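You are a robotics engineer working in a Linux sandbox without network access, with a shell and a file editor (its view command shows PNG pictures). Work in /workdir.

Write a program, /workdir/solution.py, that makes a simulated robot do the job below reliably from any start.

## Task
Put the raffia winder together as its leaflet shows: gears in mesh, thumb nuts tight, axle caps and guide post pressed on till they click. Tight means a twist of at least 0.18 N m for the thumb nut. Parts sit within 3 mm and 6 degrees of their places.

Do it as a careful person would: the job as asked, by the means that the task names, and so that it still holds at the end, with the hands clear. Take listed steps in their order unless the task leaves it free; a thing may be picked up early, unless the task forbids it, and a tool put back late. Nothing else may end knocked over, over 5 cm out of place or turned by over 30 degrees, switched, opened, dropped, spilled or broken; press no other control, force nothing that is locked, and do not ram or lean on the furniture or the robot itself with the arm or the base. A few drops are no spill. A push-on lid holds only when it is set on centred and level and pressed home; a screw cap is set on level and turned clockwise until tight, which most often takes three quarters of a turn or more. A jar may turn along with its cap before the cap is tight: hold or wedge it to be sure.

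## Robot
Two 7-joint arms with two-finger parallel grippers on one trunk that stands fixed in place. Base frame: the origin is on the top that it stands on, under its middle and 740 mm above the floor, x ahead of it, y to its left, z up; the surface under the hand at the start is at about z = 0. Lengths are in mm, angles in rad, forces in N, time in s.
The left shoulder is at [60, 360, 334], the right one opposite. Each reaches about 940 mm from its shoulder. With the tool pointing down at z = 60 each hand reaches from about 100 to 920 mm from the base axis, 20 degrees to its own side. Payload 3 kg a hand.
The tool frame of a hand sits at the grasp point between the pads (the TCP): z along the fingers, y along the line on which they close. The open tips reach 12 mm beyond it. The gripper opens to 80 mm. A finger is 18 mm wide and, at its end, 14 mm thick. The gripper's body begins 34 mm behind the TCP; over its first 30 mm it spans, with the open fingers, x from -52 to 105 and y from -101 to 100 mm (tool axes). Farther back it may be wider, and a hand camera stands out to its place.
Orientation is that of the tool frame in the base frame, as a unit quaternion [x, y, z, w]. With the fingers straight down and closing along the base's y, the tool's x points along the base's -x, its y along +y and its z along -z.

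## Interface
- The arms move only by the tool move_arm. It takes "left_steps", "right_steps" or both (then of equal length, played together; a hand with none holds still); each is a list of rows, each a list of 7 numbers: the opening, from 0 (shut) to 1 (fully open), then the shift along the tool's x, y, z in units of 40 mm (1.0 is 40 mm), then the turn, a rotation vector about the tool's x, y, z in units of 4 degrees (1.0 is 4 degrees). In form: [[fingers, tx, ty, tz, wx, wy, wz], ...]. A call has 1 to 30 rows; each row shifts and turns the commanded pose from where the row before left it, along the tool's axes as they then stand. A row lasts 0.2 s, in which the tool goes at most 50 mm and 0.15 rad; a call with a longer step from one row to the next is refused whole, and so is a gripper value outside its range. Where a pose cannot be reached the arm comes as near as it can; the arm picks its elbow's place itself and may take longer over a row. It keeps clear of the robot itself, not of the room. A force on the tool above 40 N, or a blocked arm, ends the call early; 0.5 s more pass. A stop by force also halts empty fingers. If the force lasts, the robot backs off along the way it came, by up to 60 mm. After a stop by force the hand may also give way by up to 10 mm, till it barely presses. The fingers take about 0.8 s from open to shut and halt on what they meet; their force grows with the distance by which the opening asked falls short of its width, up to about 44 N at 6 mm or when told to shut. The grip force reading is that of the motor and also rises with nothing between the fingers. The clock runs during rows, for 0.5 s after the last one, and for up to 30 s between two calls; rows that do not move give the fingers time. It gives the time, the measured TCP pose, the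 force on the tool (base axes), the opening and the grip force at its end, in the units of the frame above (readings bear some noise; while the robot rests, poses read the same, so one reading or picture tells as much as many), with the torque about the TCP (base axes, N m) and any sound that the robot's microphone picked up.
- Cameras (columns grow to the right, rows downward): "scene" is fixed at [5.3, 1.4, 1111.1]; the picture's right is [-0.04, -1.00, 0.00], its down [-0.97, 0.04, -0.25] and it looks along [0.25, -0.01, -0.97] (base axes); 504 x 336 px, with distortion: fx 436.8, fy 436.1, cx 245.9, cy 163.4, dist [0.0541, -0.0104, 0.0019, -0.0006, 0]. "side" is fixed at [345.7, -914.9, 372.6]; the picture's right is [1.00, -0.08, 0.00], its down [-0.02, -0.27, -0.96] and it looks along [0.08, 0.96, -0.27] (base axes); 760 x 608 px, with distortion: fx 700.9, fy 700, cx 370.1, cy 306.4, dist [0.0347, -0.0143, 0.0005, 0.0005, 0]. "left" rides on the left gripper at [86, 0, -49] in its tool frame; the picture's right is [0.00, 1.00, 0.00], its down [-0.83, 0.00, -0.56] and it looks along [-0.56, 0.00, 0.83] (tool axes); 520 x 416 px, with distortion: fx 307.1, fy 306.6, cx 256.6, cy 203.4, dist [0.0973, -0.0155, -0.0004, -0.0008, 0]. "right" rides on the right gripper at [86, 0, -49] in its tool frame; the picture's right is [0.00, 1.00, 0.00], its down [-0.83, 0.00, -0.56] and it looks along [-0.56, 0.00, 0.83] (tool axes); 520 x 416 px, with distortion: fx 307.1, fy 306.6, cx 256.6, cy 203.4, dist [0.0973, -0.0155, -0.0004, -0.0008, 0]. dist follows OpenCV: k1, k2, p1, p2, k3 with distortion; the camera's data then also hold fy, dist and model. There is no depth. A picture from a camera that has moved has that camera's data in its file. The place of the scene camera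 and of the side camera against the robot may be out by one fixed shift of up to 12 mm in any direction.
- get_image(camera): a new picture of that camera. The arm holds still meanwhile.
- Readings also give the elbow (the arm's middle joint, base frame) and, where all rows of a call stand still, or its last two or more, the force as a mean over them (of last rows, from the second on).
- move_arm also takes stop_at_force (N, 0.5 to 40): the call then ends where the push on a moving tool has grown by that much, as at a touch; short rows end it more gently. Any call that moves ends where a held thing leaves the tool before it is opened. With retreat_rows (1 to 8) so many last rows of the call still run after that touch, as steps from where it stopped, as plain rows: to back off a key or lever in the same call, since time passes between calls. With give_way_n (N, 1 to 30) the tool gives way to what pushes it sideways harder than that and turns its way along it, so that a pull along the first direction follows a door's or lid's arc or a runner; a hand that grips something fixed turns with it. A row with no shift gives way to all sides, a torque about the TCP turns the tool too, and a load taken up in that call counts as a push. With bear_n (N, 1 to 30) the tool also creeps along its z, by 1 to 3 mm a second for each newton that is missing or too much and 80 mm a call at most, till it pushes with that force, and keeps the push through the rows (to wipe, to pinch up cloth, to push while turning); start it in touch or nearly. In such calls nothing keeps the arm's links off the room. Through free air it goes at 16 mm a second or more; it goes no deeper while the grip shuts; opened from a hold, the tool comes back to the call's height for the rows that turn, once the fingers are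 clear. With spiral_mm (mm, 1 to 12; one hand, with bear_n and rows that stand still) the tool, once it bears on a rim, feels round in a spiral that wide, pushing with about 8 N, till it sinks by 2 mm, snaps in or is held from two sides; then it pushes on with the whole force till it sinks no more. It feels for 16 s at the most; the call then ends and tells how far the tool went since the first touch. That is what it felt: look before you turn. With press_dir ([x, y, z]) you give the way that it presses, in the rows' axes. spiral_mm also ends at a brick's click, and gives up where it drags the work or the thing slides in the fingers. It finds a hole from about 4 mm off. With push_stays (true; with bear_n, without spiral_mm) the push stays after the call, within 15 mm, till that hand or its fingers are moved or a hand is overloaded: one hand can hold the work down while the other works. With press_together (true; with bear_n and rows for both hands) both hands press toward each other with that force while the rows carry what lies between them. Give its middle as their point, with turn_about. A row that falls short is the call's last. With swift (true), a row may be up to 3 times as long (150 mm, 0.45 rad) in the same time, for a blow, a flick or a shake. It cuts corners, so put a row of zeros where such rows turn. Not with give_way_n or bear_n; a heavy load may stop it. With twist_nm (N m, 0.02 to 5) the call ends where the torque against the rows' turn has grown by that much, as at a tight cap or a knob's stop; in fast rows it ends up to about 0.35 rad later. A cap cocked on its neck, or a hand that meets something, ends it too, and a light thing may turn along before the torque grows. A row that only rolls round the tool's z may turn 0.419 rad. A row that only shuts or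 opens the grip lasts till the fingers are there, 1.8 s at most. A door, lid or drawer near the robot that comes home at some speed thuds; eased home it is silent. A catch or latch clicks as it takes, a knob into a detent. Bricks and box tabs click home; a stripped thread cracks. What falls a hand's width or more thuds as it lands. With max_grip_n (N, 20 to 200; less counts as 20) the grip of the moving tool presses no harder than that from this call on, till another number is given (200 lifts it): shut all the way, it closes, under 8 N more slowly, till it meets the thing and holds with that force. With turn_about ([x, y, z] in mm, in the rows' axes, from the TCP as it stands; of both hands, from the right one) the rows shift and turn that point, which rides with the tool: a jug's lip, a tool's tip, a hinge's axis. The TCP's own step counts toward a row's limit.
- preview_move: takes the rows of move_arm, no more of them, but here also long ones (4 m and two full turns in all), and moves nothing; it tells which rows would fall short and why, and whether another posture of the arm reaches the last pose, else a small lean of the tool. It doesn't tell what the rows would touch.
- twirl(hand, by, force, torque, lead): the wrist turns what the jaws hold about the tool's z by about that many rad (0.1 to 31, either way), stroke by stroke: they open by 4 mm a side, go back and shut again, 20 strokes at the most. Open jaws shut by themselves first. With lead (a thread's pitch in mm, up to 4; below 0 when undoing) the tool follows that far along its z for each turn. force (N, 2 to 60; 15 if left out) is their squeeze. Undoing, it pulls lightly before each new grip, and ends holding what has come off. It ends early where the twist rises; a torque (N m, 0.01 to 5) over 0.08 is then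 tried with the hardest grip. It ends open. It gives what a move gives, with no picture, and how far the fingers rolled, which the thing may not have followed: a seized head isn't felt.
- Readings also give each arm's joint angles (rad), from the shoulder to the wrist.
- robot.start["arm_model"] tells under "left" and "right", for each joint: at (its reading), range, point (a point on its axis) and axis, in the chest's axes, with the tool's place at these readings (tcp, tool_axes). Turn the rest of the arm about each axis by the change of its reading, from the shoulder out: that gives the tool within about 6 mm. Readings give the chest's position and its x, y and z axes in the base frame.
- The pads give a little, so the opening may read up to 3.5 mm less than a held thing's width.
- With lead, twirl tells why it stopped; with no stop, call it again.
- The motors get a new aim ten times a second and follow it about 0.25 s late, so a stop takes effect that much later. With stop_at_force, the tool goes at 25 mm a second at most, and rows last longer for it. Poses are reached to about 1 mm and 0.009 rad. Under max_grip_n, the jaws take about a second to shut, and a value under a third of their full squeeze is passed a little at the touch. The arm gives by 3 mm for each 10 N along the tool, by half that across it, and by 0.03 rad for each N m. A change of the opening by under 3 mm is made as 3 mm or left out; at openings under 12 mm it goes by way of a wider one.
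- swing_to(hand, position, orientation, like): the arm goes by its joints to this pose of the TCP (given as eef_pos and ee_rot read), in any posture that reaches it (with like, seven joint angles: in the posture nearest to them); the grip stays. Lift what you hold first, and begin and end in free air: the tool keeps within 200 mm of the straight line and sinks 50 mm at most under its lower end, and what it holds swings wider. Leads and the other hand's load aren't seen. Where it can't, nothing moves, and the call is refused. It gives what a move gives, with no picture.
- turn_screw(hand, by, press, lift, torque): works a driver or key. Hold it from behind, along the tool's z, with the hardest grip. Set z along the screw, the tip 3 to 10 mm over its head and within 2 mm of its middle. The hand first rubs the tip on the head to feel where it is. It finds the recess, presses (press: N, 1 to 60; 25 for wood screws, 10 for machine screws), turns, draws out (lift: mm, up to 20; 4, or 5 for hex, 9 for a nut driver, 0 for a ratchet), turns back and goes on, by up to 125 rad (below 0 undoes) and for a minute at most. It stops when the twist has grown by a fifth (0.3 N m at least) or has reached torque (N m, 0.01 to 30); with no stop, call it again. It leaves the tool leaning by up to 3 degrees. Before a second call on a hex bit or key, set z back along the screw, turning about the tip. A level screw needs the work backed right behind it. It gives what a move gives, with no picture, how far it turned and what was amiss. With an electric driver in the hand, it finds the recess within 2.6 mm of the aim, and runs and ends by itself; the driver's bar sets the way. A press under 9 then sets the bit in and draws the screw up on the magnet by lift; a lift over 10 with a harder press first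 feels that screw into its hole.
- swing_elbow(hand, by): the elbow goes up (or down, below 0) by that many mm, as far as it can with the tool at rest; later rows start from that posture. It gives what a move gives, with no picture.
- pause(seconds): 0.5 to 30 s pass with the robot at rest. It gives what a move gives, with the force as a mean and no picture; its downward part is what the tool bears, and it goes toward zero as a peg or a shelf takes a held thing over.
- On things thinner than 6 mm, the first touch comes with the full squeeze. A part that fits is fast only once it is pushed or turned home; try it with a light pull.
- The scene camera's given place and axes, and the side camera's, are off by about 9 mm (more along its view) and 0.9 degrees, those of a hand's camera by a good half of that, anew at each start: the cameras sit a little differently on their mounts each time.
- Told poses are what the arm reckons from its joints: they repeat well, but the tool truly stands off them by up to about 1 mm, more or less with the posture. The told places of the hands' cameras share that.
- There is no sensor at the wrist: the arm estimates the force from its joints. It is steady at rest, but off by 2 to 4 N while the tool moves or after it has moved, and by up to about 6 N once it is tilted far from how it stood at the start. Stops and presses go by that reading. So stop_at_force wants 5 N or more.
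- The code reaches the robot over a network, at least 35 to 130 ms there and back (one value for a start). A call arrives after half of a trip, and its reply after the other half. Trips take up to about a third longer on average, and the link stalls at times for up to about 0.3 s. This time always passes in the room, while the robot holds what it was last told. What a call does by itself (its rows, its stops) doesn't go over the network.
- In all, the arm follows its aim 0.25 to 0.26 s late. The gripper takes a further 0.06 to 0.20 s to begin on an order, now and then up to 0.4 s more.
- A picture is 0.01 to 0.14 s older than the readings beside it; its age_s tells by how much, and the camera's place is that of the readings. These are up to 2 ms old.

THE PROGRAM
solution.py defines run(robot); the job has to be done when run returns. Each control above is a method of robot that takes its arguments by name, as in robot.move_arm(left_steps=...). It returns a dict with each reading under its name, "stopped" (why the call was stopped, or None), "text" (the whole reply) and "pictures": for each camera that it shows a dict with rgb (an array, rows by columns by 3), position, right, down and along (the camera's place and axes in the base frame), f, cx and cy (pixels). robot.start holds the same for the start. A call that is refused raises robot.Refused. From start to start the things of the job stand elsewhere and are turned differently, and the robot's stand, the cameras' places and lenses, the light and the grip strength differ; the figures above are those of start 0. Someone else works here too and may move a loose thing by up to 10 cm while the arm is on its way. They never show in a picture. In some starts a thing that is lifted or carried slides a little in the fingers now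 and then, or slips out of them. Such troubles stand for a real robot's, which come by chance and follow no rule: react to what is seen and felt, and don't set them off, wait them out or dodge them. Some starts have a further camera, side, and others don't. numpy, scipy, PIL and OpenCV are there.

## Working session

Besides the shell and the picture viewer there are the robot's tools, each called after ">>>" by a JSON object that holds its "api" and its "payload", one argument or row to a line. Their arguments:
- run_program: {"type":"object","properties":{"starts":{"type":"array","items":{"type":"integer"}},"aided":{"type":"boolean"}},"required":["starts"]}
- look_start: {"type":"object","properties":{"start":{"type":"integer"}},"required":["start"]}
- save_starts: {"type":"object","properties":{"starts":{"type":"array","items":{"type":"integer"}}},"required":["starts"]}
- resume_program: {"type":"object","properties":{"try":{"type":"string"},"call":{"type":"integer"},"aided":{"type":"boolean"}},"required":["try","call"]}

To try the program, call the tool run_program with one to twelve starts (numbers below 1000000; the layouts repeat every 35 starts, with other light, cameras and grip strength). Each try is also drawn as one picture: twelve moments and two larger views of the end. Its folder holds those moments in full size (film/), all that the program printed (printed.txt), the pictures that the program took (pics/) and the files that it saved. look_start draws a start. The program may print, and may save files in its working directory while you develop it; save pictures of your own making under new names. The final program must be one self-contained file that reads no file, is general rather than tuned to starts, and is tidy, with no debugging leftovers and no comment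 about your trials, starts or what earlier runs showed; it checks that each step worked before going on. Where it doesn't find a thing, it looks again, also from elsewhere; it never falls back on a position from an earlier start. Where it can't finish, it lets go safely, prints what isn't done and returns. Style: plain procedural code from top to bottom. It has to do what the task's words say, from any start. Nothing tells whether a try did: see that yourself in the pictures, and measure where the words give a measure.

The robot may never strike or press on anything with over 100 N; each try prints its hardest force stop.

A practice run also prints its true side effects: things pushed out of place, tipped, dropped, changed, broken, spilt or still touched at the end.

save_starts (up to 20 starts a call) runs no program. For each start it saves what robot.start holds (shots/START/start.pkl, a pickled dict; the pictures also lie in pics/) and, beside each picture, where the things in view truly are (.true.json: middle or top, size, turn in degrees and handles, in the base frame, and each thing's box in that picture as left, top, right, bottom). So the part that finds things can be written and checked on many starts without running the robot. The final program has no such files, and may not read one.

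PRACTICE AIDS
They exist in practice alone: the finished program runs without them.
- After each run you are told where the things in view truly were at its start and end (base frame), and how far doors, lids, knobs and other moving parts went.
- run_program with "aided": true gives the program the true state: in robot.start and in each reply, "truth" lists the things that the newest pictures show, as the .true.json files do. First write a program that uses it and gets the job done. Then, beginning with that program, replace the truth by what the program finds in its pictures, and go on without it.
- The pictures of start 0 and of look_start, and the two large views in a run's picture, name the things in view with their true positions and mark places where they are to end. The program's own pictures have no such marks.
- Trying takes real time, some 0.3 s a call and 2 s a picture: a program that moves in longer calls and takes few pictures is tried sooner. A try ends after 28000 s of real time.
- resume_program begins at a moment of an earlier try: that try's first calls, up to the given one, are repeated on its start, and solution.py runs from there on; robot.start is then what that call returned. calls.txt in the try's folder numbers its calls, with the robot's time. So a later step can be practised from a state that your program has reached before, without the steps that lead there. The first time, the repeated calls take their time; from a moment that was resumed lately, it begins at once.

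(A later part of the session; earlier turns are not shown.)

```bash
cd /workdir; ls; wc -l src/*; cat src/a_head.py src/b_vision.py
```

```text
__pycache__
ba0.py
ba1.py
cams.pkl
cams24.pkl
cmp.py
dev.py
ed.py
ex.py
ex2.py
extra.py
fing.pkl
fing.py
fing2.py
fix24.pkl
hard.py
kin.py
leaflets.pkl
lf.py
lib0.py
mech.py
mk.py
mk.sh
mont.py
obs.py
pics
pr.sh
q.py
reach.py
rs.py
runs
sh.py
shots
sim.py
solution.py
src
start0
t.py
t1.py
tv.py
v
vis0.py
vis1.py
  268 src/a_head.py
  248 src/b_vision.py
  121 src/c_detect.py
  254 src/d_motion.py
  125 src/e_map.py
  215 src/f_parts.py
  239 src/g_steps.py
 1470 total
"""Puts the raffia winder together in the order of its leaflet.

The base is found in the scene picture, and each hand camera is calibrated on it. The hand cameras
then find the loose parts by their outlines and colours. Every part is looked at again before it is
gripped, in the fingers before it is fitted, and in its place afterwards.

Lengths are in mm and angles in degrees. A pose is a pair of a position and a rotation matrix. The
kit's frame lies on the table under the middle of the base, x toward the leaflet, y along the base.
"""
import functools
import itertools

import cv2
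import numpy as np
from scipy.spatial.distance import cdist
from scipy.spatial.transform import Rotation

# ---------------------------------------------------------------------------------------- the kit

WOODEN_PIN, POST_HOLE, NEAR_STUD, TALL_AXLE, SHORT_AXLE, MEDIUM_AXLE, FAR_STUD = 148, 98, 52, -2, -41, -95, -158
PINS = {WOODEN_PIN: (5.4, 78), NEAR_STUD: (2.9, 63), TALL_AXLE: (4, 138), SHORT_AXLE: (4, 45),
        MEDIUM_AXLE: (4, 83), FAR_STUD: (2.9, 63)}  # place along the base: radius, top
GUARD_REST, POST_STAND, WALL = (115, 0, 12), (100, 190, 0), (390, 0, 0)

# rounds: (x, y, bottom, top, radius); blocks: (bottom, top, half length, half width);
# rings: (x, y, z, radius), edges that hide nothing; socket: (z, half side) of a square hole;
# teeth: their number; period: the smallest turn after which the thing looks the same;
# hold: (width, height of the fingertips) for the grip.
SHAPES = {
    'base': dict(blocks=[(0, 18, 42, 185)], rounds=[(0, y, 18, top - 3, r) for y, (r, top) in PINS.items()],
                 rings=[(0, POST_HOLE, 18, 5)] + [(x, y, 18.3, 3.5) for x in (-32, 32) for y in (-176, 176)]),
    'wall': dict(blocks=[(0, 700, 1, 1000)]),
    'stand': dict(blocks=[(0, 16, 20, 20)]),
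    'rest': dict(blocks=[(0, 12, 32, 5)]),
    'mast': dict(rounds=[(0, 0, 0, 85, 50)] + [(-0.2 * z, 0, 104 + z, 144 + z, 20) for z in range(0, 480, 40)],
                 blocks=[(84, 104, 76, 28)]),
    'pedestal': dict(rounds=[(0, 0, 0, 140, 72), (0, 0, 140, 640, 62), (-50, 0, 0, 90, 90)]),
    'guard': dict(blocks=[(0, 5, 22, 120)], period=360, hold=(44, 1),
                  rings=[(0, 105, 5, 3.2), (0, 51, 5, 11.5), (0, -42, 5, 11.5), (0, -105, 5, 3.2)]),
    'post': dict(rounds=[(0, 0, 18, 73, 8), (0, 0, 73, 76, 10.9), (0, 0, 88, 94, 11)], hold=(22, 76)),
    'large gear': dict(teeth=20, rounds=[(0, 0, 9.4, 24.4, 10.3)], blocks=[(24.4, 37.8, 7.05, 7.05)],
                       rings=[(0, 0, 39.7, 4.1)], period=90, hold=(20.6, 14)),
    'middle gear': dict(teeth=16, rounds=[(0, 0, 9.4, 16.8, 10.4)], rings=[(0, 0, 16.8, 4.2)],
                        period=22.5, hold=(20.6, 11.5)),
    'small gear': dict(teeth=10, rounds=[(0, 0, 9.4, 24.4, 10.3)], blocks=[(24.4, 37.8, 7.05, 7.05)],
                       rings=[(0, 0, 39.7, 4.1)], period=180, hold=(20.6, 14)),
    'wheel': dict(rounds=[(0, 0, 0, 9.8, 35.9), (27.1, 0, 9.8, 38, 6.7)], socket=(9.8, 7.23),
                  period=360, hold=(72, 2)),
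    'flange': dict(rounds=[(0, 0, 0, 4, 27.9), (0, 0, 4, 15.9, 10.8)], rings=[(0, 0, 15.9, 4.35)], hold=(21.6, 7)),
    'spool': dict(rounds=[(0, 0, 3, 45, 25.2)], rings=[(0, 0, 50, 21.8), (0, 0, 50, 6.6)], hold=(51, 30)),
    'reel': dict(rounds=[(0, 0, 0, 4.6, 28), (0, 0, 4.6, 50.2, 14)], rings=[(0, 0, 52.5, 12.2), (0, 0, 52.5, 4.3)],
                 hold=(28, 44)),
    'core': dict(rounds=[(0, 0, 0, 47.5, 17.95)], rings=[(0, 0, 47.5, 14.5)], hold=(36, 38)),
    'pillar': dict(rounds=[(0, 0, 0, 27.9, 8.9)], rings=[(0, 0, 27.9, 3.35)], hold=(18, 17)),
    'cap': dict(rounds=[(0, 0, 0, 15.7, 9.1)], hold=(18.2, 5)),
    'bush': dict(rounds=[(0, 0, 0, 9.3, 9.3)], rings=[(0, 0, 9.3, 4.25)], hold=(18.6, 1.7)),
    'nut': dict(rounds=[(0, 0, 4, 13.6, 12.6)], rings=[(0, 0, 13.6, 3.1)], hold=(25.5, 4.5)),
}
LOOSE = {'large gear': 1, 'middle gear': 1, 'small gear': 1, 'wheel': 1, 'flange': 1, 'spool': 1, 'reel': 1,
         'core': 1, 'pillar': 2, 'cap': 2, 'bush': 3, 'nut': 2}
# Hue and least saturation against the table's colour; the grey parts have limits of lightness instead.
HUES = {'large gear': (-2, 0.3), 'cap': (-2, 0.3), 'flange': (-45, 0.3), 'core': (-63, 0.08), 'bush': (-78, 0.3),
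        'middle gear': (-85, 0.3), 'spool': (-119, 0.3), 'wheel': (-145, 0.3), 'small gear': (122, 0.3)}
GREYS = {'pillar': (-3, -0.2), 'nut': (-0.7, 3), 'reel': (-0.6, 3)}
SOFT = ('core', 'spool')
TIGHT = 0.3  # N m, the twist that a thumb nut is given
DOUBTFUL, SURE = 0.4, 0.5  # scores of a sighting
LEAFLET_SLOPE = np.array([0.48, 0, 0.877])

# -------------------------------------------------------------------------------------- the robot

HANDS = ('left', 'right')
SIDE = {'left': 1, 'right': -1}
SHOULDER = {hand: np.array([60, 360.0 * SIDE[hand], 334]) for hand in HANDS}
CAMERA_PLACE, CAMERA_LOOK = np.array([86, 0, -49.0]), np.array([-0.56, 0, 0.83])
SPANS = 215, 705  # least and greatest distance of the wrist from the shoulder
WRIST_MIDDLE, WRIST_RANGE = -45, 150  # the left tool's yaw from its bearing; the right one is mirrored
UP = np.array([0, 0, 1.0])
TIPS = 12.3
PALM_ROOM = 28  # how far a pin may stand up between the fingers, from the TCP
ALL_TILTS = (-15, 0, 12, 25, 35, 45, 53)
GOOD_PLAN = 6

# Boxes in the tool frame, (x from, x to, y from, y to, front end in z); all reach back to the wrist.
# The fingers' y counts from the pad's face.
FINGER_BOXES = np.array([[-9, 9, 0, 15, TIPS], [-10, 10, 8, 17, -3], [-10, 10, 8, 20, -6], [-11, 11, 8, 25, -11],
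                         [-11, 11, 8, 30, -18]])
# The ends of the edges that a finger shows to the hand's camera.
FINGER_EDGES = [((8.3, 1.5, 10), (8.5, 13.3, 10.1)), ((8.8, 9.3, 9), (8.9, 9.3, -4.5)),
                ((8.8, 14.3, 7.5), (8.8, 14.3, -4.5)), ((7.5, 7.9, -5.9), (-7.5, 7.9, -5.9)),
                ((-8.7, 1, -5.4), (-8.7, 7.5, -5.5)), ((-8.7, 0, 0.5), (-8.7, 0, -4.5))]
BODY_BOXES = np.array([[-21, 21, -94, 94, -34], [-21, 21, -102, 102, -44], [-53, -21, -17, 17, -45],
                       [21, 40, -6, 6, -83], [40, 56, -6, 6, -77], [56, 72, -6, 6, -70], [72, 108, -15, 15, -44],
                       [-26, 26, -102, 102, -90], [-45, 45, -45, 45, -100], [-70, 70, -70, 70, -125]], float)

state = {}


class Trouble(Exception):
    """A step cannot be finished."""


class Slip(Trouble):
    """A part has left the fingers."""


# --------------------------------------------------------------------------------------- geometry

def unit(v):
    return v / np.maximum(np.linalg.norm(v, axis=-1, keepdims=True), 1e-9)


def wrap(angle, period=360):
    return (angle + period / 2) % period - period / 2


def turn(x=0, y=0, z=0):
    """The rotation matrix of a rotation vector."""
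    return cv2.Rodrigues(np.radians([x, y, z]).astype(float))[0]


def turn_vector(rotation):
    return np.degrees(Rotation.from_matrix(rotation).as_rotvec())


def yaw_of(rotation):
    return np.degrees(np.arctan2(rotation[1, 0] - rotation[0, 1], rotation[0, 0] + rotation[1, 1]))


def placed(pose, points):
    return np.asarray(points, float) @ pose[1].T + pose[0]


def local(pose, points):
    return (np.asarray(points, float) - pose[0]) @ pose[1]


def compose(outer, inner):
    return placed(outer, inner[0]), outer[1] @ inner[1]


def inverse(pose):
    return -pose[0] @ pose[1], pose[1].T


def upright(position, yaw=0):
    return np.array(position, float), turn(z=yaw)


def shifted(pose, shift):
    return pose[0] + shift, pose[1]


def mesh(*axes):
    """All combinations of the values along the axes, one to a row."""
    return np.stack(np.meshgrid(*axes, indexing='ij'), -1).reshape(-1, len(axes)).astype(float)


def ring(x, y, z, radius, count=28):
    """Points on a level circle, and the directions of the circle there."""
    angles = (np.arange(count) + 0.5) * 2 * np.pi / count
    out = np.stack([np.cos(angles), np.sin(angles), 0 * angles], 1)
    return [x, y, z] + radius * out, np.cross(UP, out)


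def line(start, end, count):
    start, end = np.array(start, float), np.array(end, float)
    share = (np.arange(count)[:, None] + 0.5) / count
    return start + share * (end - start), np.tile(unit(end - start), (count, 1))


def rectangle(z, half_x, half_y):
    corners = [(half_x, half_y, z), (-half_x, half_y, z), (-half_x, -half_y, z), (half_x, -half_y, z)]
    counts = [int(4 + half / 5) for half in (half_x, half_y, half_x, half_y)]
    return [line(corners[i], corners[(i + 1) % 4], counts[i]) for i in range(4)]


def join(pieces):
    return np.vstack([piece[0] for piece in pieces]), np.vstack([piece[1] for piece in pieces])


def tooth_outline(teeth):
    pitch = 1.5 * teeth
    flank = [(pitch - 3.6, 2.3), (pitch, 2.2), (pitch + 2.7, 0.96)]
    tooth = [(r, -half / r) for r, half in flank] + [(r, half / r) for r, half in flank[::-1]]
    corners = np.array([[r * np.cos(a + k * 2 * np.pi / teeth), r * np.sin(a + k * 2 * np.pi / teeth), 9.4]
                        for k in range(teeth) for r, a in tooth])
    following = np.roll(corners, -1, 0)
    return (corners + following) / 2, unit(following - corners)


def solids(kind, teeth_by=2.7):
    """The cylinders of a thing; a gear's disc reaches that far beyond its pitch circle."""
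    shape = SHAPES[kind]
    disc = [(0, 0, 0, 9.4, 1.5 * shape['teeth'] + teeth_by)] if 'teeth' in shape else []
    return disc + shape.get('rounds', [])


def radius_of(kind):
    return max([np.hypot(x, y) + r for x, y, _, _, r in solids(kind)]
               + [np.hypot(*block[2:]) for block in SHAPES[kind].get('blocks', [])])


def height_of(kind):
    shape = SHAPES[kind]
    return max([solid[3] for solid in solids(kind)] + [mark[2] for mark in shape.get('rings', [])]
               + [block[1] for block in shape.get('blocks', [])])


def beside(kind, pose, points):
    """How far the points lie beside a thing, seen from above."""
    seen = np.abs(local(pose, points)[..., :2])
    if kind in ('base', 'guard', 'stand'):
        return np.linalg.norm(np.maximum(seen - SHAPES[kind]['blocks'][0][2:], 0), axis=-1)
    return np.maximum(np.linalg.norm(seen, axis=-1) - radius_of(kind), 0)


def behind_box(points, eye, low, high):
    """Which points a box hides from the eye."""
    ray = eye - points
    ray[np.abs(ray) < 1e-9] = 1e-9
    a, b = (low - points) / ray, (high - points) / ray
    return np.maximum(np.minimum(a, b).max(1), 0) < np.minimum(np.maximum(a, b).min(1), 1)


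def behind_shape(kind, points, eye, grow=-0.3):
    """Which points a thing hides from the eye, all in the thing's own frame."""
    hidden = np.zeros(len(points), bool)
    ray = eye - points
    rise = np.where(np.abs(ray[:, 2]) < 1e-9, 1e-9, ray[:, 2])
    for x, y, bottom, top, radius in solids(kind, 2.7 if grow > 0 else -3.6):
        a, b = (bottom - grow - points[:, 2]) / rise, (top + grow - points[:, 2]) / rise
        enter, leave = np.maximum(np.minimum(a, b), 0), np.minimum(np.maximum(a, b), 1)
        out = points[:, :2] - [x, y]
        nearest = np.clip(-(out * ray[:, :2]).sum(1) / ((ray[:, :2] ** 2).sum(1) + 1e-9), enter, leave)
        hidden |= (enter < leave) & (np.hypot(*(out + nearest[:, None] * ray[:, :2]).T) < radius + grow)
    for bottom, top, half_x, half_y in SHAPES[kind].get('blocks', []):
        hidden |= behind_box(points, eye, np.array([-half_x, -half_y, bottom]) - grow,
                             np.array([half_x, half_y, top]) + grow)
    return hidden


def outline(kind, eye):
    """Points and directions of the edges that a thing shows to the eye, in its own frame."""
    if kind == 'leaflet':
        rows = [line(s * LEAFLET_SLOPE + [0, -200, 3], s * LEAFLET_SLOPE + [0, 200, 3], 30) for s in (0, 98, 186, 303)]
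        columns = [line([0, y, 3], 270 * LEAFLET_SLOPE + [0, y, 3], 20) for y in (-207.5, -40, 119, 207.5)]
        return join(rows + columns)
    shape = SHAPES[kind]
    pieces = [ring(*mark, 16) for mark in shape.get('rings', [])]
    for x, y, bottom, top, radius in shape.get('rounds', []):
        if kind != 'base':
            pieces += [ring(x, y, bottom, radius), ring(x, y, top, radius)]
        toward = eye[:2] - [x, y]
        spread = np.arccos(min(radius / max(np.linalg.norm(toward), 1e-9), 1))
        for angle in np.arctan2(toward[1], toward[0]) + np.array([-spread, spread]):
            foot = [x + radius * np.cos(angle), y + radius * np.sin(angle)]
            pieces.append(line([*foot, bottom], [*foot, top], int(min(1 + (top - bottom) / 3, 10))))
    for bottom, top, half_x, half_y in shape.get('blocks', []):
        pieces += rectangle(top, half_x, half_y)
    if 'socket' in shape:
        pieces += rectangle(*shape['socket'], shape['socket'][1])
    if 'teeth' in shape:
        pieces.append(tooth_outline(shape['teeth']))
    points, directions = join(pieces)
    shown = ~behind_shape(kind, points, eye)
    return points[shown], directions[shown]


# --------------------------------------------------------------------------------------- pictures

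def make_view(picture, tool=None, opening=80):
    """A picture with its camera's data, its edges, and the hand that took it."""
    rgb = picture['rgb'].astype(np.float32)
    tones = cv2.GaussianBlur(16 * np.sqrt(rgb + 8), (0, 0), 0.7)
    logs = np.log(cv2.GaussianBlur(rgb, (0, 0), 1.0) + 6)
    tints = np.dstack([logs[..., 0] - logs[..., 1], logs[..., 2] - logs[..., 1], logs.mean(2)])
    tints -= np.median(tints[(np.hypot(tints[..., 0], tints[..., 1]) < 0.35) & (tints[..., 2] > 4)], 0)
    axes = Rotation.from_matrix(np.array([picture['right'], picture['down'], picture['along']]).T).as_matrix()
    told = np.array(picture['position'], float), axes
    lens = picture['f'], picture.get('fy', picture['f']), picture['cx'], picture['cy'], *picture['dist']
    return dict(tones=tones, grain=cv2.GaussianBlur(grain(tones), (0, 0), 1.0), tints=tints, told=told, camera=told,
                lens=lens, tool=tool, opening=opening)


def grain(tones):
    """The direction of the edges at each pixel, as a doubled angle whose length tells how distinct it is."""
    across, down = (cv2.Sobel(tones, cv2.CV_32F, *order, scale=1 / 8) for order in ((1, 0), (0, 1)))
    a, b, c = (across * across).mean(2), (down * down).mean(2), (across * down).mean(2)
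    return np.dstack([a - b, 2 * c]) / (a + b + 4)[..., None]


def corrected(view, fix):
    """The view with its camera shifted and turned on its mount."""
    return dict(view, camera=compose(view['told'], (fix[:3], turn(*fix[3:6]))))


def project(view, points):
    seen = local(view['camera'], points)
    f, fy, cx, cy, k1, k2, p1, p2, k3 = view['lens']
    depth = np.maximum(seen[..., 2], 1e-3)
    x, y = np.clip(seen[..., 0] / depth, -1.3, 1.3), np.clip(seen[..., 1] / depth, -1.3, 1.3)
    r2 = x * x + y * y
    bulge = 1 + r2 * (k1 + r2 * (k2 + r2 * k3))
    return np.stack([f * (x * bulge + 2 * p1 * x * y + p2 * (r2 + 2 * x * x)) + cx,
                     fy * (y * bulge + p1 * (r2 + 2 * y * y) + 2 * p2 * x * y) + cy], -1)


def sample(image, pixels, mode=cv2.INTER_LINEAR):
    """The image's values at a table of pixels."""
    values = cv2.remap(image, pixels.astype(np.float32), None, mode, borderMode=cv2.BORDER_REPLICATE)
    return values.reshape(*pixels.shape[:2], -1)


def in_frame(view, pixels, margin=3):
    size = np.array(view['tones'].shape[1::-1])
    return ((pixels > margin) & (pixels < size - 1 - margin)).all(-1)


def in_sight(view, points, others=(), margin=1):
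    """Which points lie in the picture, hidden neither by the fingers nor by the other things."""
    eye = view['camera'][0]
    shown = in_frame(view, project(view, points))
    if view['tool']:
        for mirror in ([1, 1, 1], [1, -1, 1]):
            pad = [0, view['opening'] / 2, 0]
            seen, origin = (local(view['tool'], p) * mirror - pad for p in (points, eye))
            for x0, x1, y0, y1, front in FINGER_BOXES:
                shown &= ~behind_box(seen, origin, np.array([x0, y0, -40]) - margin, np.array([x1, y1, front]) + margin)
    for other in others:
        seen, origin = local(other['pose'], points), local(other['pose'], eye)
        if other['kind'] == 'leaflet':
            slab = upright([0, 0, 0])[0], turn(y=np.degrees(np.arcsin(LEAFLET_SLOPE[0])))
            shown &= ~behind_box(local(slab, seen), local(slab, origin), [-5, -215, 0], [30, 215, 310])
        else:
            shown &= ~behind_shape(other['kind'], seen, origin, margin)
    return shown


def edges_in(view, kind, pose, others=()):
    """The edges of a thing that the view should show, in its own frame, and their share of all its edges."""
    points, directions = outline(kind, local(pose, view['camera'][0]))
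    shown = in_sight(view, placed(pose, points), others)
    return points[shown], directions[shown], shown.mean()


def edge_match(view, points, directions):
    """For rows of points: how well the picture's edges run along the given directions, up to 1."""
    pixels = project(view, points)
    along = unit(project(view, points + 0.2 * directions) - pixels)
    found = sample(view['grain'], pixels)
    match = found[..., 0] * (along[..., 1] ** 2 - along[..., 0] ** 2) - 2 * found[..., 1] * along.prod(-1)
    return (match * in_frame(view, pixels)).mean(-1)


def edge_gaps(view, points, directions, reach):
    """For each point: its pixel, the normal there, how far along it the picture's edge lies, and a weight."""
    pixels = project(view, points)
    along = unit(project(view, points + 0.2 * directions) - pixels)
    normals = along[:, ::-1] * [1, -1]
    steps = np.arange(-reach - 1, reach + 1.01, 0.5)
    cuts = pixels[:, None] + steps[:, None] * normals[:, None]
    profile = sum(sample(view['tones'], cuts + k * along[:, None], cv2.INTER_CUBIC) for k in (-1, 0, 1)) / 3
    slope = np.sqrt(((profile[:, 2:] - profile[:, :-2]) ** 2).mean(2))
    steps, before, middle, after = steps[2:-2], slope[:, :-2], slope[:, 1:-1], slope[:, 2:]
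    peaks = (middle >= after) & (middle > before)
    best = np.argmax(peaks * np.sqrt(middle) * np.exp(-(steps / reach) ** 2), 1)
    a, b, c = (values[np.arange(len(points)), best] for values in (before, middle, after))
    gaps = steps[best] + 0.25 * np.clip((a - c) / np.minimum(a - 2 * b + c, -1e-6), -1, 1)
    return pixels, normals, gaps, 4 * peaks.any(1) * b * b / (b * b + 16) / (1 + (gaps / (0.35 * reach)) ** 2)


def nudged(pose, change, frame=np.eye(3)):
    """The pose shifted and turned in place, along and about the axes of the frame."""
    return pose[0] + frame @ change[:3], turn(*(frame @ change[3:])) @ pose[1]


def search_pose(views, kind, pose, shifts, yaws=(0,), others=()):
    """The best of the shifted and turned poses, with its match."""
    best = pose, -1
    for yaw in yaws:
        trial = pose[0], pose[1] @ turn(z=yaw)
        total, weight = np.zeros(len(shifts)), 1e-9
        for view in views:
            points, directions, share = edges_in(view, kind, trial, others)
            if len(points) >= 8:
                total += share * edge_match(view, placed(trial, points) + shifts[:, None], directions @ trial[1].T)
                weight += share
        if total.max() / weight > best[1]:
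            best = shifted(trial, shifts[total.argmax()]), total.max() / weight
    return best


def fit_pose(views, kind, pose, freedom, others=(), frame=np.eye(3), reaches=(3, 2.5, 2, 2)):
    """Draws a thing's outline onto the edges in the views; freedom tells how far it may shift and turn."""
    change, stiffness = np.zeros(6), 1 / np.maximum(freedom, 1e-3) ** 2
    for reach in reaches:
        normal, pull = np.diag(stiffness), -stiffness * change
        trial = nudged(pose, change, frame)
        for view in views:
            points, directions, _ = edges_in(view, kind, trial, others)
            if len(points) < 8:
                continue
            pixels, normals, gaps, weights = edge_gaps(view, placed(trial, points), directions @ trial[1].T, reach)
            slopes = np.stack([((project(view, placed(nudged(trial, step, frame), points)) - pixels) * normals).sum(1)
                               for step in 0.01 * np.eye(6)], 1) / 0.01
            normal += slopes.T @ (slopes * weights[:, None])
            pull += slopes.T @ (weights * gaps)
        change += np.linalg.solve(normal, pull)
    return search_pose(views, kind, nudged(pose, change, frame), np.zeros((1, 3)), others=others)


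def flatten(view, image, xs, ys, z):
    """The image as it lies on a level plane, rows along x and columns along y, and where it is known."""
    pixels = project(view, mesh(xs, ys, [z]).reshape(len(xs), len(ys), 3))
    return sample(image, pixels), in_frame(view, pixels)


# ------------------------------------------------------------- the base, the cameras, the leaflet

def woodiness(view):
    warmth = view['tints'][..., 0] - view['tints'][..., 1]
    return np.clip((warmth - np.percentile(warmth, 25) - 0.3) / 0.3, 0, 1).astype(np.float32)


def find_base(views, middle, reach, yaws, cell=4):
    """The pose and match of the wooden bar of the base's size that stands out best."""
    steps = np.arange(-reach - 220, reach + 221, cell)
    xs, ys = middle[0] + steps, middle[1] + steps
    flats = [flatten(view, woodiness(view), xs, ys, 12) for view in views]
    wood = sum(flat[..., 0] * known for flat, known in flats) / np.maximum(sum(known for _, known in flats), 1)
    offsets = mesh(*[np.arange(-220, 221, cell)] * 2, [0])
    best = None, -1
    for yaw in yaws:
        beyond = (np.abs(offsets @ turn(z=yaw))[:, :2] - [43, 186]).max(1)
        bar, border = np.clip(0.5 - beyond / cell, 0, 1), np.clip(0.5 - (np.abs(beyond - 12) - 12) / cell, 0, 1)
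        pattern = (bar / bar.sum() - border / border.sum()).reshape(int(len(offsets) ** 0.5), -1)
        match = cv2.matchTemplate(wood.astype(np.float32), pattern.astype(np.float32), cv2.TM_CCORR)
        if match.max() > best[1]:
            row, column = np.unravel_index(match.argmax(), match.shape)
            best = upright([xs[row] + 220, ys[column] + 220, 0], yaw), match.max()
    return best


def softened(view, blur):
    return dict(view, grain=cv2.GaussianBlur(view['grain'], (0, 0), blur))


def on_fingers(view, lines):
    """Points and directions along the given lines of both fingers, in the base frame."""
    points, directions = join([line(*ends, 8) for ends in lines])
    points = points + [0, view['opening'] / 2, 0]
    points, directions = join([(points, directions), (points * [1, -1, 1], directions * [1, -1, 1])])
    return placed(view['tool'], points), directions @ view['tool'][1].T


def camera_shift(views):
    """Roughly how far a hand's camera is shifted on its mount, by the edges, dark pads and light backs of the fingers."""
    view = softened(dict(views[0], grain=np.mean([view['grain'] for view in views], 0)), 1.5)
    light = np.mean([view['tints'][..., 2] for view in views], 0)
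    points, directions = on_fingers(view, FINGER_EDGES)
    pad, back = (on_fingers(view, [((8.8, y, 8), (8.8, y, 0))])[0] for y in (7, 11.8))
    layers, matches = [mesh(range(-18, 19), range(-18, 19), [depth]) for depth in range(-24, 25)], []
    for shifts in layers:
        shifts = (shifts @ view['told'][1].T)[:, None]
        contrast = sample(light, project(view, back - shifts)) - sample(light, project(view, pad - shifts))
        matches.append(edge_match(view, points - shifts, directions) + np.clip(contrast, -0.5, 0.5).mean((1, 2)))
    return np.vstack(layers)[np.argmax(matches)]


def calibrate(views, kit):
    """How a hand's camera sits on its mount and where that hand finds the kit, with the outline's match."""
    spread = np.array([6, 6, 9, 0.6, 0.6, 0.6, 8, 8, 2])
    values = np.append(camera_shift(views), np.zeros(6))
    kit, _ = search_pose([softened(corrected(view, values), 2) for view in views], 'base', kit,
                         mesh(range(-24, 25, 2), range(-24, 25, 2), [0]), np.arange(-4, 4.1, 0.5))

    def kit_at(guess):
        return nudged(kit, np.array([guess[6], guess[7], 0, 0, 0, guess[8]]))

    def equations(view, points_at, directions, reach, shown):
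        pixels, normals, gaps, weights = edge_gaps(corrected(view, values), points_at(values), directions, reach)
        slopes = np.stack([((project(corrected(view, guess), points_at(guess)) - pixels) * normals).sum(1)
                           for guess in values + 0.01 * np.eye(9)], 1) / 0.01
        return slopes.T @ (slopes * (weights * shown)[:, None]), slopes.T @ (weights * shown * gaps)

    for reach in (6, 6, 5, 4, 3, 3, 2, 2):
        normal, pull, pose = np.diag(1 / spread ** 2), -values / spread ** 2, kit_at(values)
        for view in views:
            seen = corrected(view, values)
            eye = local(pose, seen['camera'][0])
            guard = outline('guard', eye - GUARD_REST)
            points, directions = join([outline('base', eye), (guard[0] + GUARD_REST, guard[1])])
            own, own_pull = equations(view, lambda guess: placed(kit_at(guess), points), directions @ pose[1].T,
                                      reach, in_sight(seen, placed(pose, points), margin=3))
            points, directions = on_fingers(view, FINGER_EDGES)
            fingers, fingers_pull = equations(view, lambda guess: points, directions, reach,
                                              in_frame(view, project(seen, points)) / len(views))
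            # Each view's told pose has a small error of its own, which is eliminated here.
            share = own[:, :6] @ np.linalg.inv(own[:6, :6] + np.diag(1 / np.repeat([0.5, 0.08], 3) ** 2))
            normal += own - share @ own[:6] + fingers
            pull += own_pull - share @ own_pull[:6] + fingers_pull
        values += np.linalg.solve(normal, pull)
    match = search_pose([corrected(view, values) for view in views], 'base', kit_at(values), np.zeros((1, 3)))[1]
    return values[:6], kit_at(values), match


def find_leaflet(views, kit):
    """The pose of the leaflet behind the base, by its edges and the lines between its pictures."""
    pose = compose(kit, upright([170, 0, 0]))
    blurred = [softened(view, 1.5) for view in views]
    pose, _ = search_pose(blurred, 'leaflet', pose, mesh(range(-36, 40, 3), range(-75, 76, 3), [0]) @ kit[1].T,
                          np.arange(-6, 6.1, 1))
    pose, _ = search_pose(views, 'leaflet', pose, mesh(range(-3, 4), range(-3, 4), [0]), np.arange(-1, 1.1, 0.25))
    return shifted(pose, kit[1][:, 0] * max(0, GUARD_REST[0] + 43 - local(kit, pose[0])[0]))
```

```bash
cd /workdir; cat src/c_detect.py
```

```text
# -------------------------------------------------------------------------------- the loose parts

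def likeness(kind, tints):
    """How much each colour is that of the part, from 0 to 1."""
    saturation = np.hypot(tints[..., 0], tints[..., 1])
    if kind in GREYS:
        darkest, lightest = GREYS[kind]
        within = np.minimum(tints[..., 2] - darkest, lightest - tints[..., 2])
        return np.clip(3 - saturation / 0.12, 0, 1) * np.clip(0.5 + within / 0.2, 0, 1)
    hue, least = HUES[kind]
    off = np.abs(wrap(np.degrees(np.arctan2(tints[..., 1], tints[..., 0])) - hue))
    pale = np.clip(3.5 - saturation / 0.14, 0, 1) if kind == 'core' else 1
    return np.clip(2 * saturation / least - 1, 0, 1) * np.clip(2 - off / (12 + 1.2 / least), 0, 1) * pale


def colour_match(view, kind, pose, others):
    _, _, bottom, top, radius = solids(kind, -3.6)[0]
    points = np.vstack([ring(0, 0, top, radius - 1.8)[0], ring(0, 0, (bottom + top) / 2, radius)[0]])
    points = placed(pose, points[~behind_shape(kind, points, local(pose, view['camera'][0]))])
    points = points[in_sight(view, points, others)]
    return likeness(kind, sample(view['tints'], project(view, points)[None])).mean() if len(points) else 0


def hints(view, kinds, levels=(0,), cell=1.25):
    """Places where the view shows a circle or a patch of colour that could be the top of a standing part."""
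    eye, axes = view['camera']
    corners = mesh([-0.85, 0.85], [-0.68, 0.68], [1]) @ axes.T
    corners = eye + corners * eye[2] / np.maximum(-corners[:, 2:], 0.6)
    xs, ys = (np.arange(corners[:, i].min(), corners[:, i].max(), cell) for i in (0, 1))
    tones, known = flatten(view, view['tones'], xs, ys, 0)
    edges = grain(tones) * known[..., None]
    tints = flatten(view, view['tints'], xs, ys, 0)[0]
    found = []
    for kind, level in [(kind, level) for kind in kinds for level in levels]:
        _, _, _, top, radius = solids(kind, -2)[0]
        scale = eye[2] / (eye[2] - top - level)
        if not 1 < scale < 2.5:
            continue
        size = int((radius + 8) * scale / cell)
        dx, dy = np.mgrid[-size:size + 1, -size:size + 1] * cell / scale
        out, angle = np.hypot(dx, dy), np.arctan2(dx, dy)
        face = ((out < radius) & (out > 0.8 * radius - 3)).astype(np.float32)
        colour = (likeness(kind, tints) * known).astype(np.float32)
        if 'teeth' in SHAPES[kind]:
            around = ((out > radius + 5) & (out < radius + 8)).astype(np.float32)
            response = cv2.filter2D(colour, -1, face / face.sum() - around / around.sum())
        else:
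            radii = [radius] + [mark[3] for mark in SHAPES[kind].get('rings', []) if mark[2] == top]
            rims = sum(np.exp(-((out - r) * scale / cell) ** 2) for r in radii)
            response = sum(cv2.filter2D(edges[..., i], -1, rims / rims.sum() * wave(2 * angle))
                           for i, wave in enumerate((np.cos, np.sin)))
            response = response * np.minimum(0.3 + cv2.filter2D(colour, -1, face / face.sum()), 1)
        rows, columns = np.nonzero((response == cv2.dilate(response, np.ones((11, 11)))) & (response > 0.25))
        for i in np.argsort(-response[rows, columns])[:LOOSE[kind] + 5]:
            place = eye[:2] + (np.array([xs[rows[i]], ys[columns[i]]]) - eye[:2]) / scale
            found.append((kind, upright([*place, level])))
    return found


def yaw_trials(kind):
    if 'period' not in SHAPES[kind]:
        return [0]
    return np.arange(0, SHAPES[kind]['period'], 90 / SHAPES[kind].get('teeth', 12))


def examine(view, kind, pose, others, reach=4):
    """A part's best pose near the given one, and how sure the view makes it, from 0 to about 0.8."""
    steps = np.linspace(-reach, reach, 7 if np.linalg.norm(view['camera'][0] - pose[0]) > 260 else 13)
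    pose, _ = search_pose([view], kind, pose, mesh(steps, steps, [0]), yaw_trials(kind), others)
    pose, match = fit_pose([view], kind, pose, np.array([3, 3, 0.2, 0, 0, 5 * ('period' in SHAPES[kind])]), others)
    share = edges_in(view, kind, pose, others)[2]
    colour = colour_match(view, kind, pose, others)
    bonus = 0.1 + 1.2 / SHAPES[kind]['teeth'] if 'teeth' in SHAPES[kind] else 0
    return pose, (match + bonus) * min(1, 0.25 + 1.25 * colour) * min(1, share / 0.8)


def explained(thing, other):
    """Whether the other thing takes up this thing's room, hid its middle when it was seen, or was taken for it."""
    middle = placed(thing['pose'], [[0, 0, solids(thing['kind'])[0][3] - 1]])
    if other['kind'] in LOOSE and beside(other['kind'], other['pose'], middle)[0] < radius_of(thing['kind']) - 7 \
            and abs(other['pose'][0][2] - thing['pose'][0][2]) < 15:
        return True
    if other['kind'] == thing['kind']:
        middle += 60 * unit(middle - thing['eye'])
    return other['kind'] != 'leaflet' and behind_shape(other['kind'], local(other['pose'], middle),
                                                       local(other['pose'], thing['eye']), 2)[0]


def merit(thing):
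    """Ranks rival sightings: clear, large and near ones come first."""
    return thing['score'] + radius_of(thing['kind']) / 60 - np.linalg.norm(thing['eye'] - thing['pose'][0]) / 1500


def without_rivals(things):
    kept = []
    for thing in sorted(things, key=merit, reverse=True):
        if not any(explained(thing, other) for other in kept):
            kept.append(thing)
    return kept


def sightings(view, kinds, others, levels=(0,)):
    """The standing parts that a view may show, apart from the other things."""
    found = []
    for kind, pose in hints(view, kinds, levels):
        thing = dict(kind=kind, pose=pose, eye=view['camera'][0])
        if colour_match(view, kind, pose, others) > 0.25 and not any(explained(thing, other) for other in others):
            thing['pose'], thing['score'] = examine(view, kind, pose, others)
            found += [thing] * bool(thing['score'] > DOUBTFUL)
    return found


def fixtures(kit, leaflet):
    """The things that stand still: the kit's base and holders, the leaflet, and the robot's feet."""
    things = [('base', kit), ('stand', compose(kit, upright(POST_STAND))), ('leaflet', leaflet),
              ('wall', compose(kit, upright(WALL))), ('mast', upright([0, 0, 0]))]
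    things += [('rest', compose(kit, upright([GUARD_REST[0], y, 0]))) for y in (-75, 75)]
    things += [('pedestal', upright([*SHOULDER[hand][:2], 0], 0)) for hand in HANDS]
    return [dict(kind=kind, pose=pose) for kind, pose in things]
```

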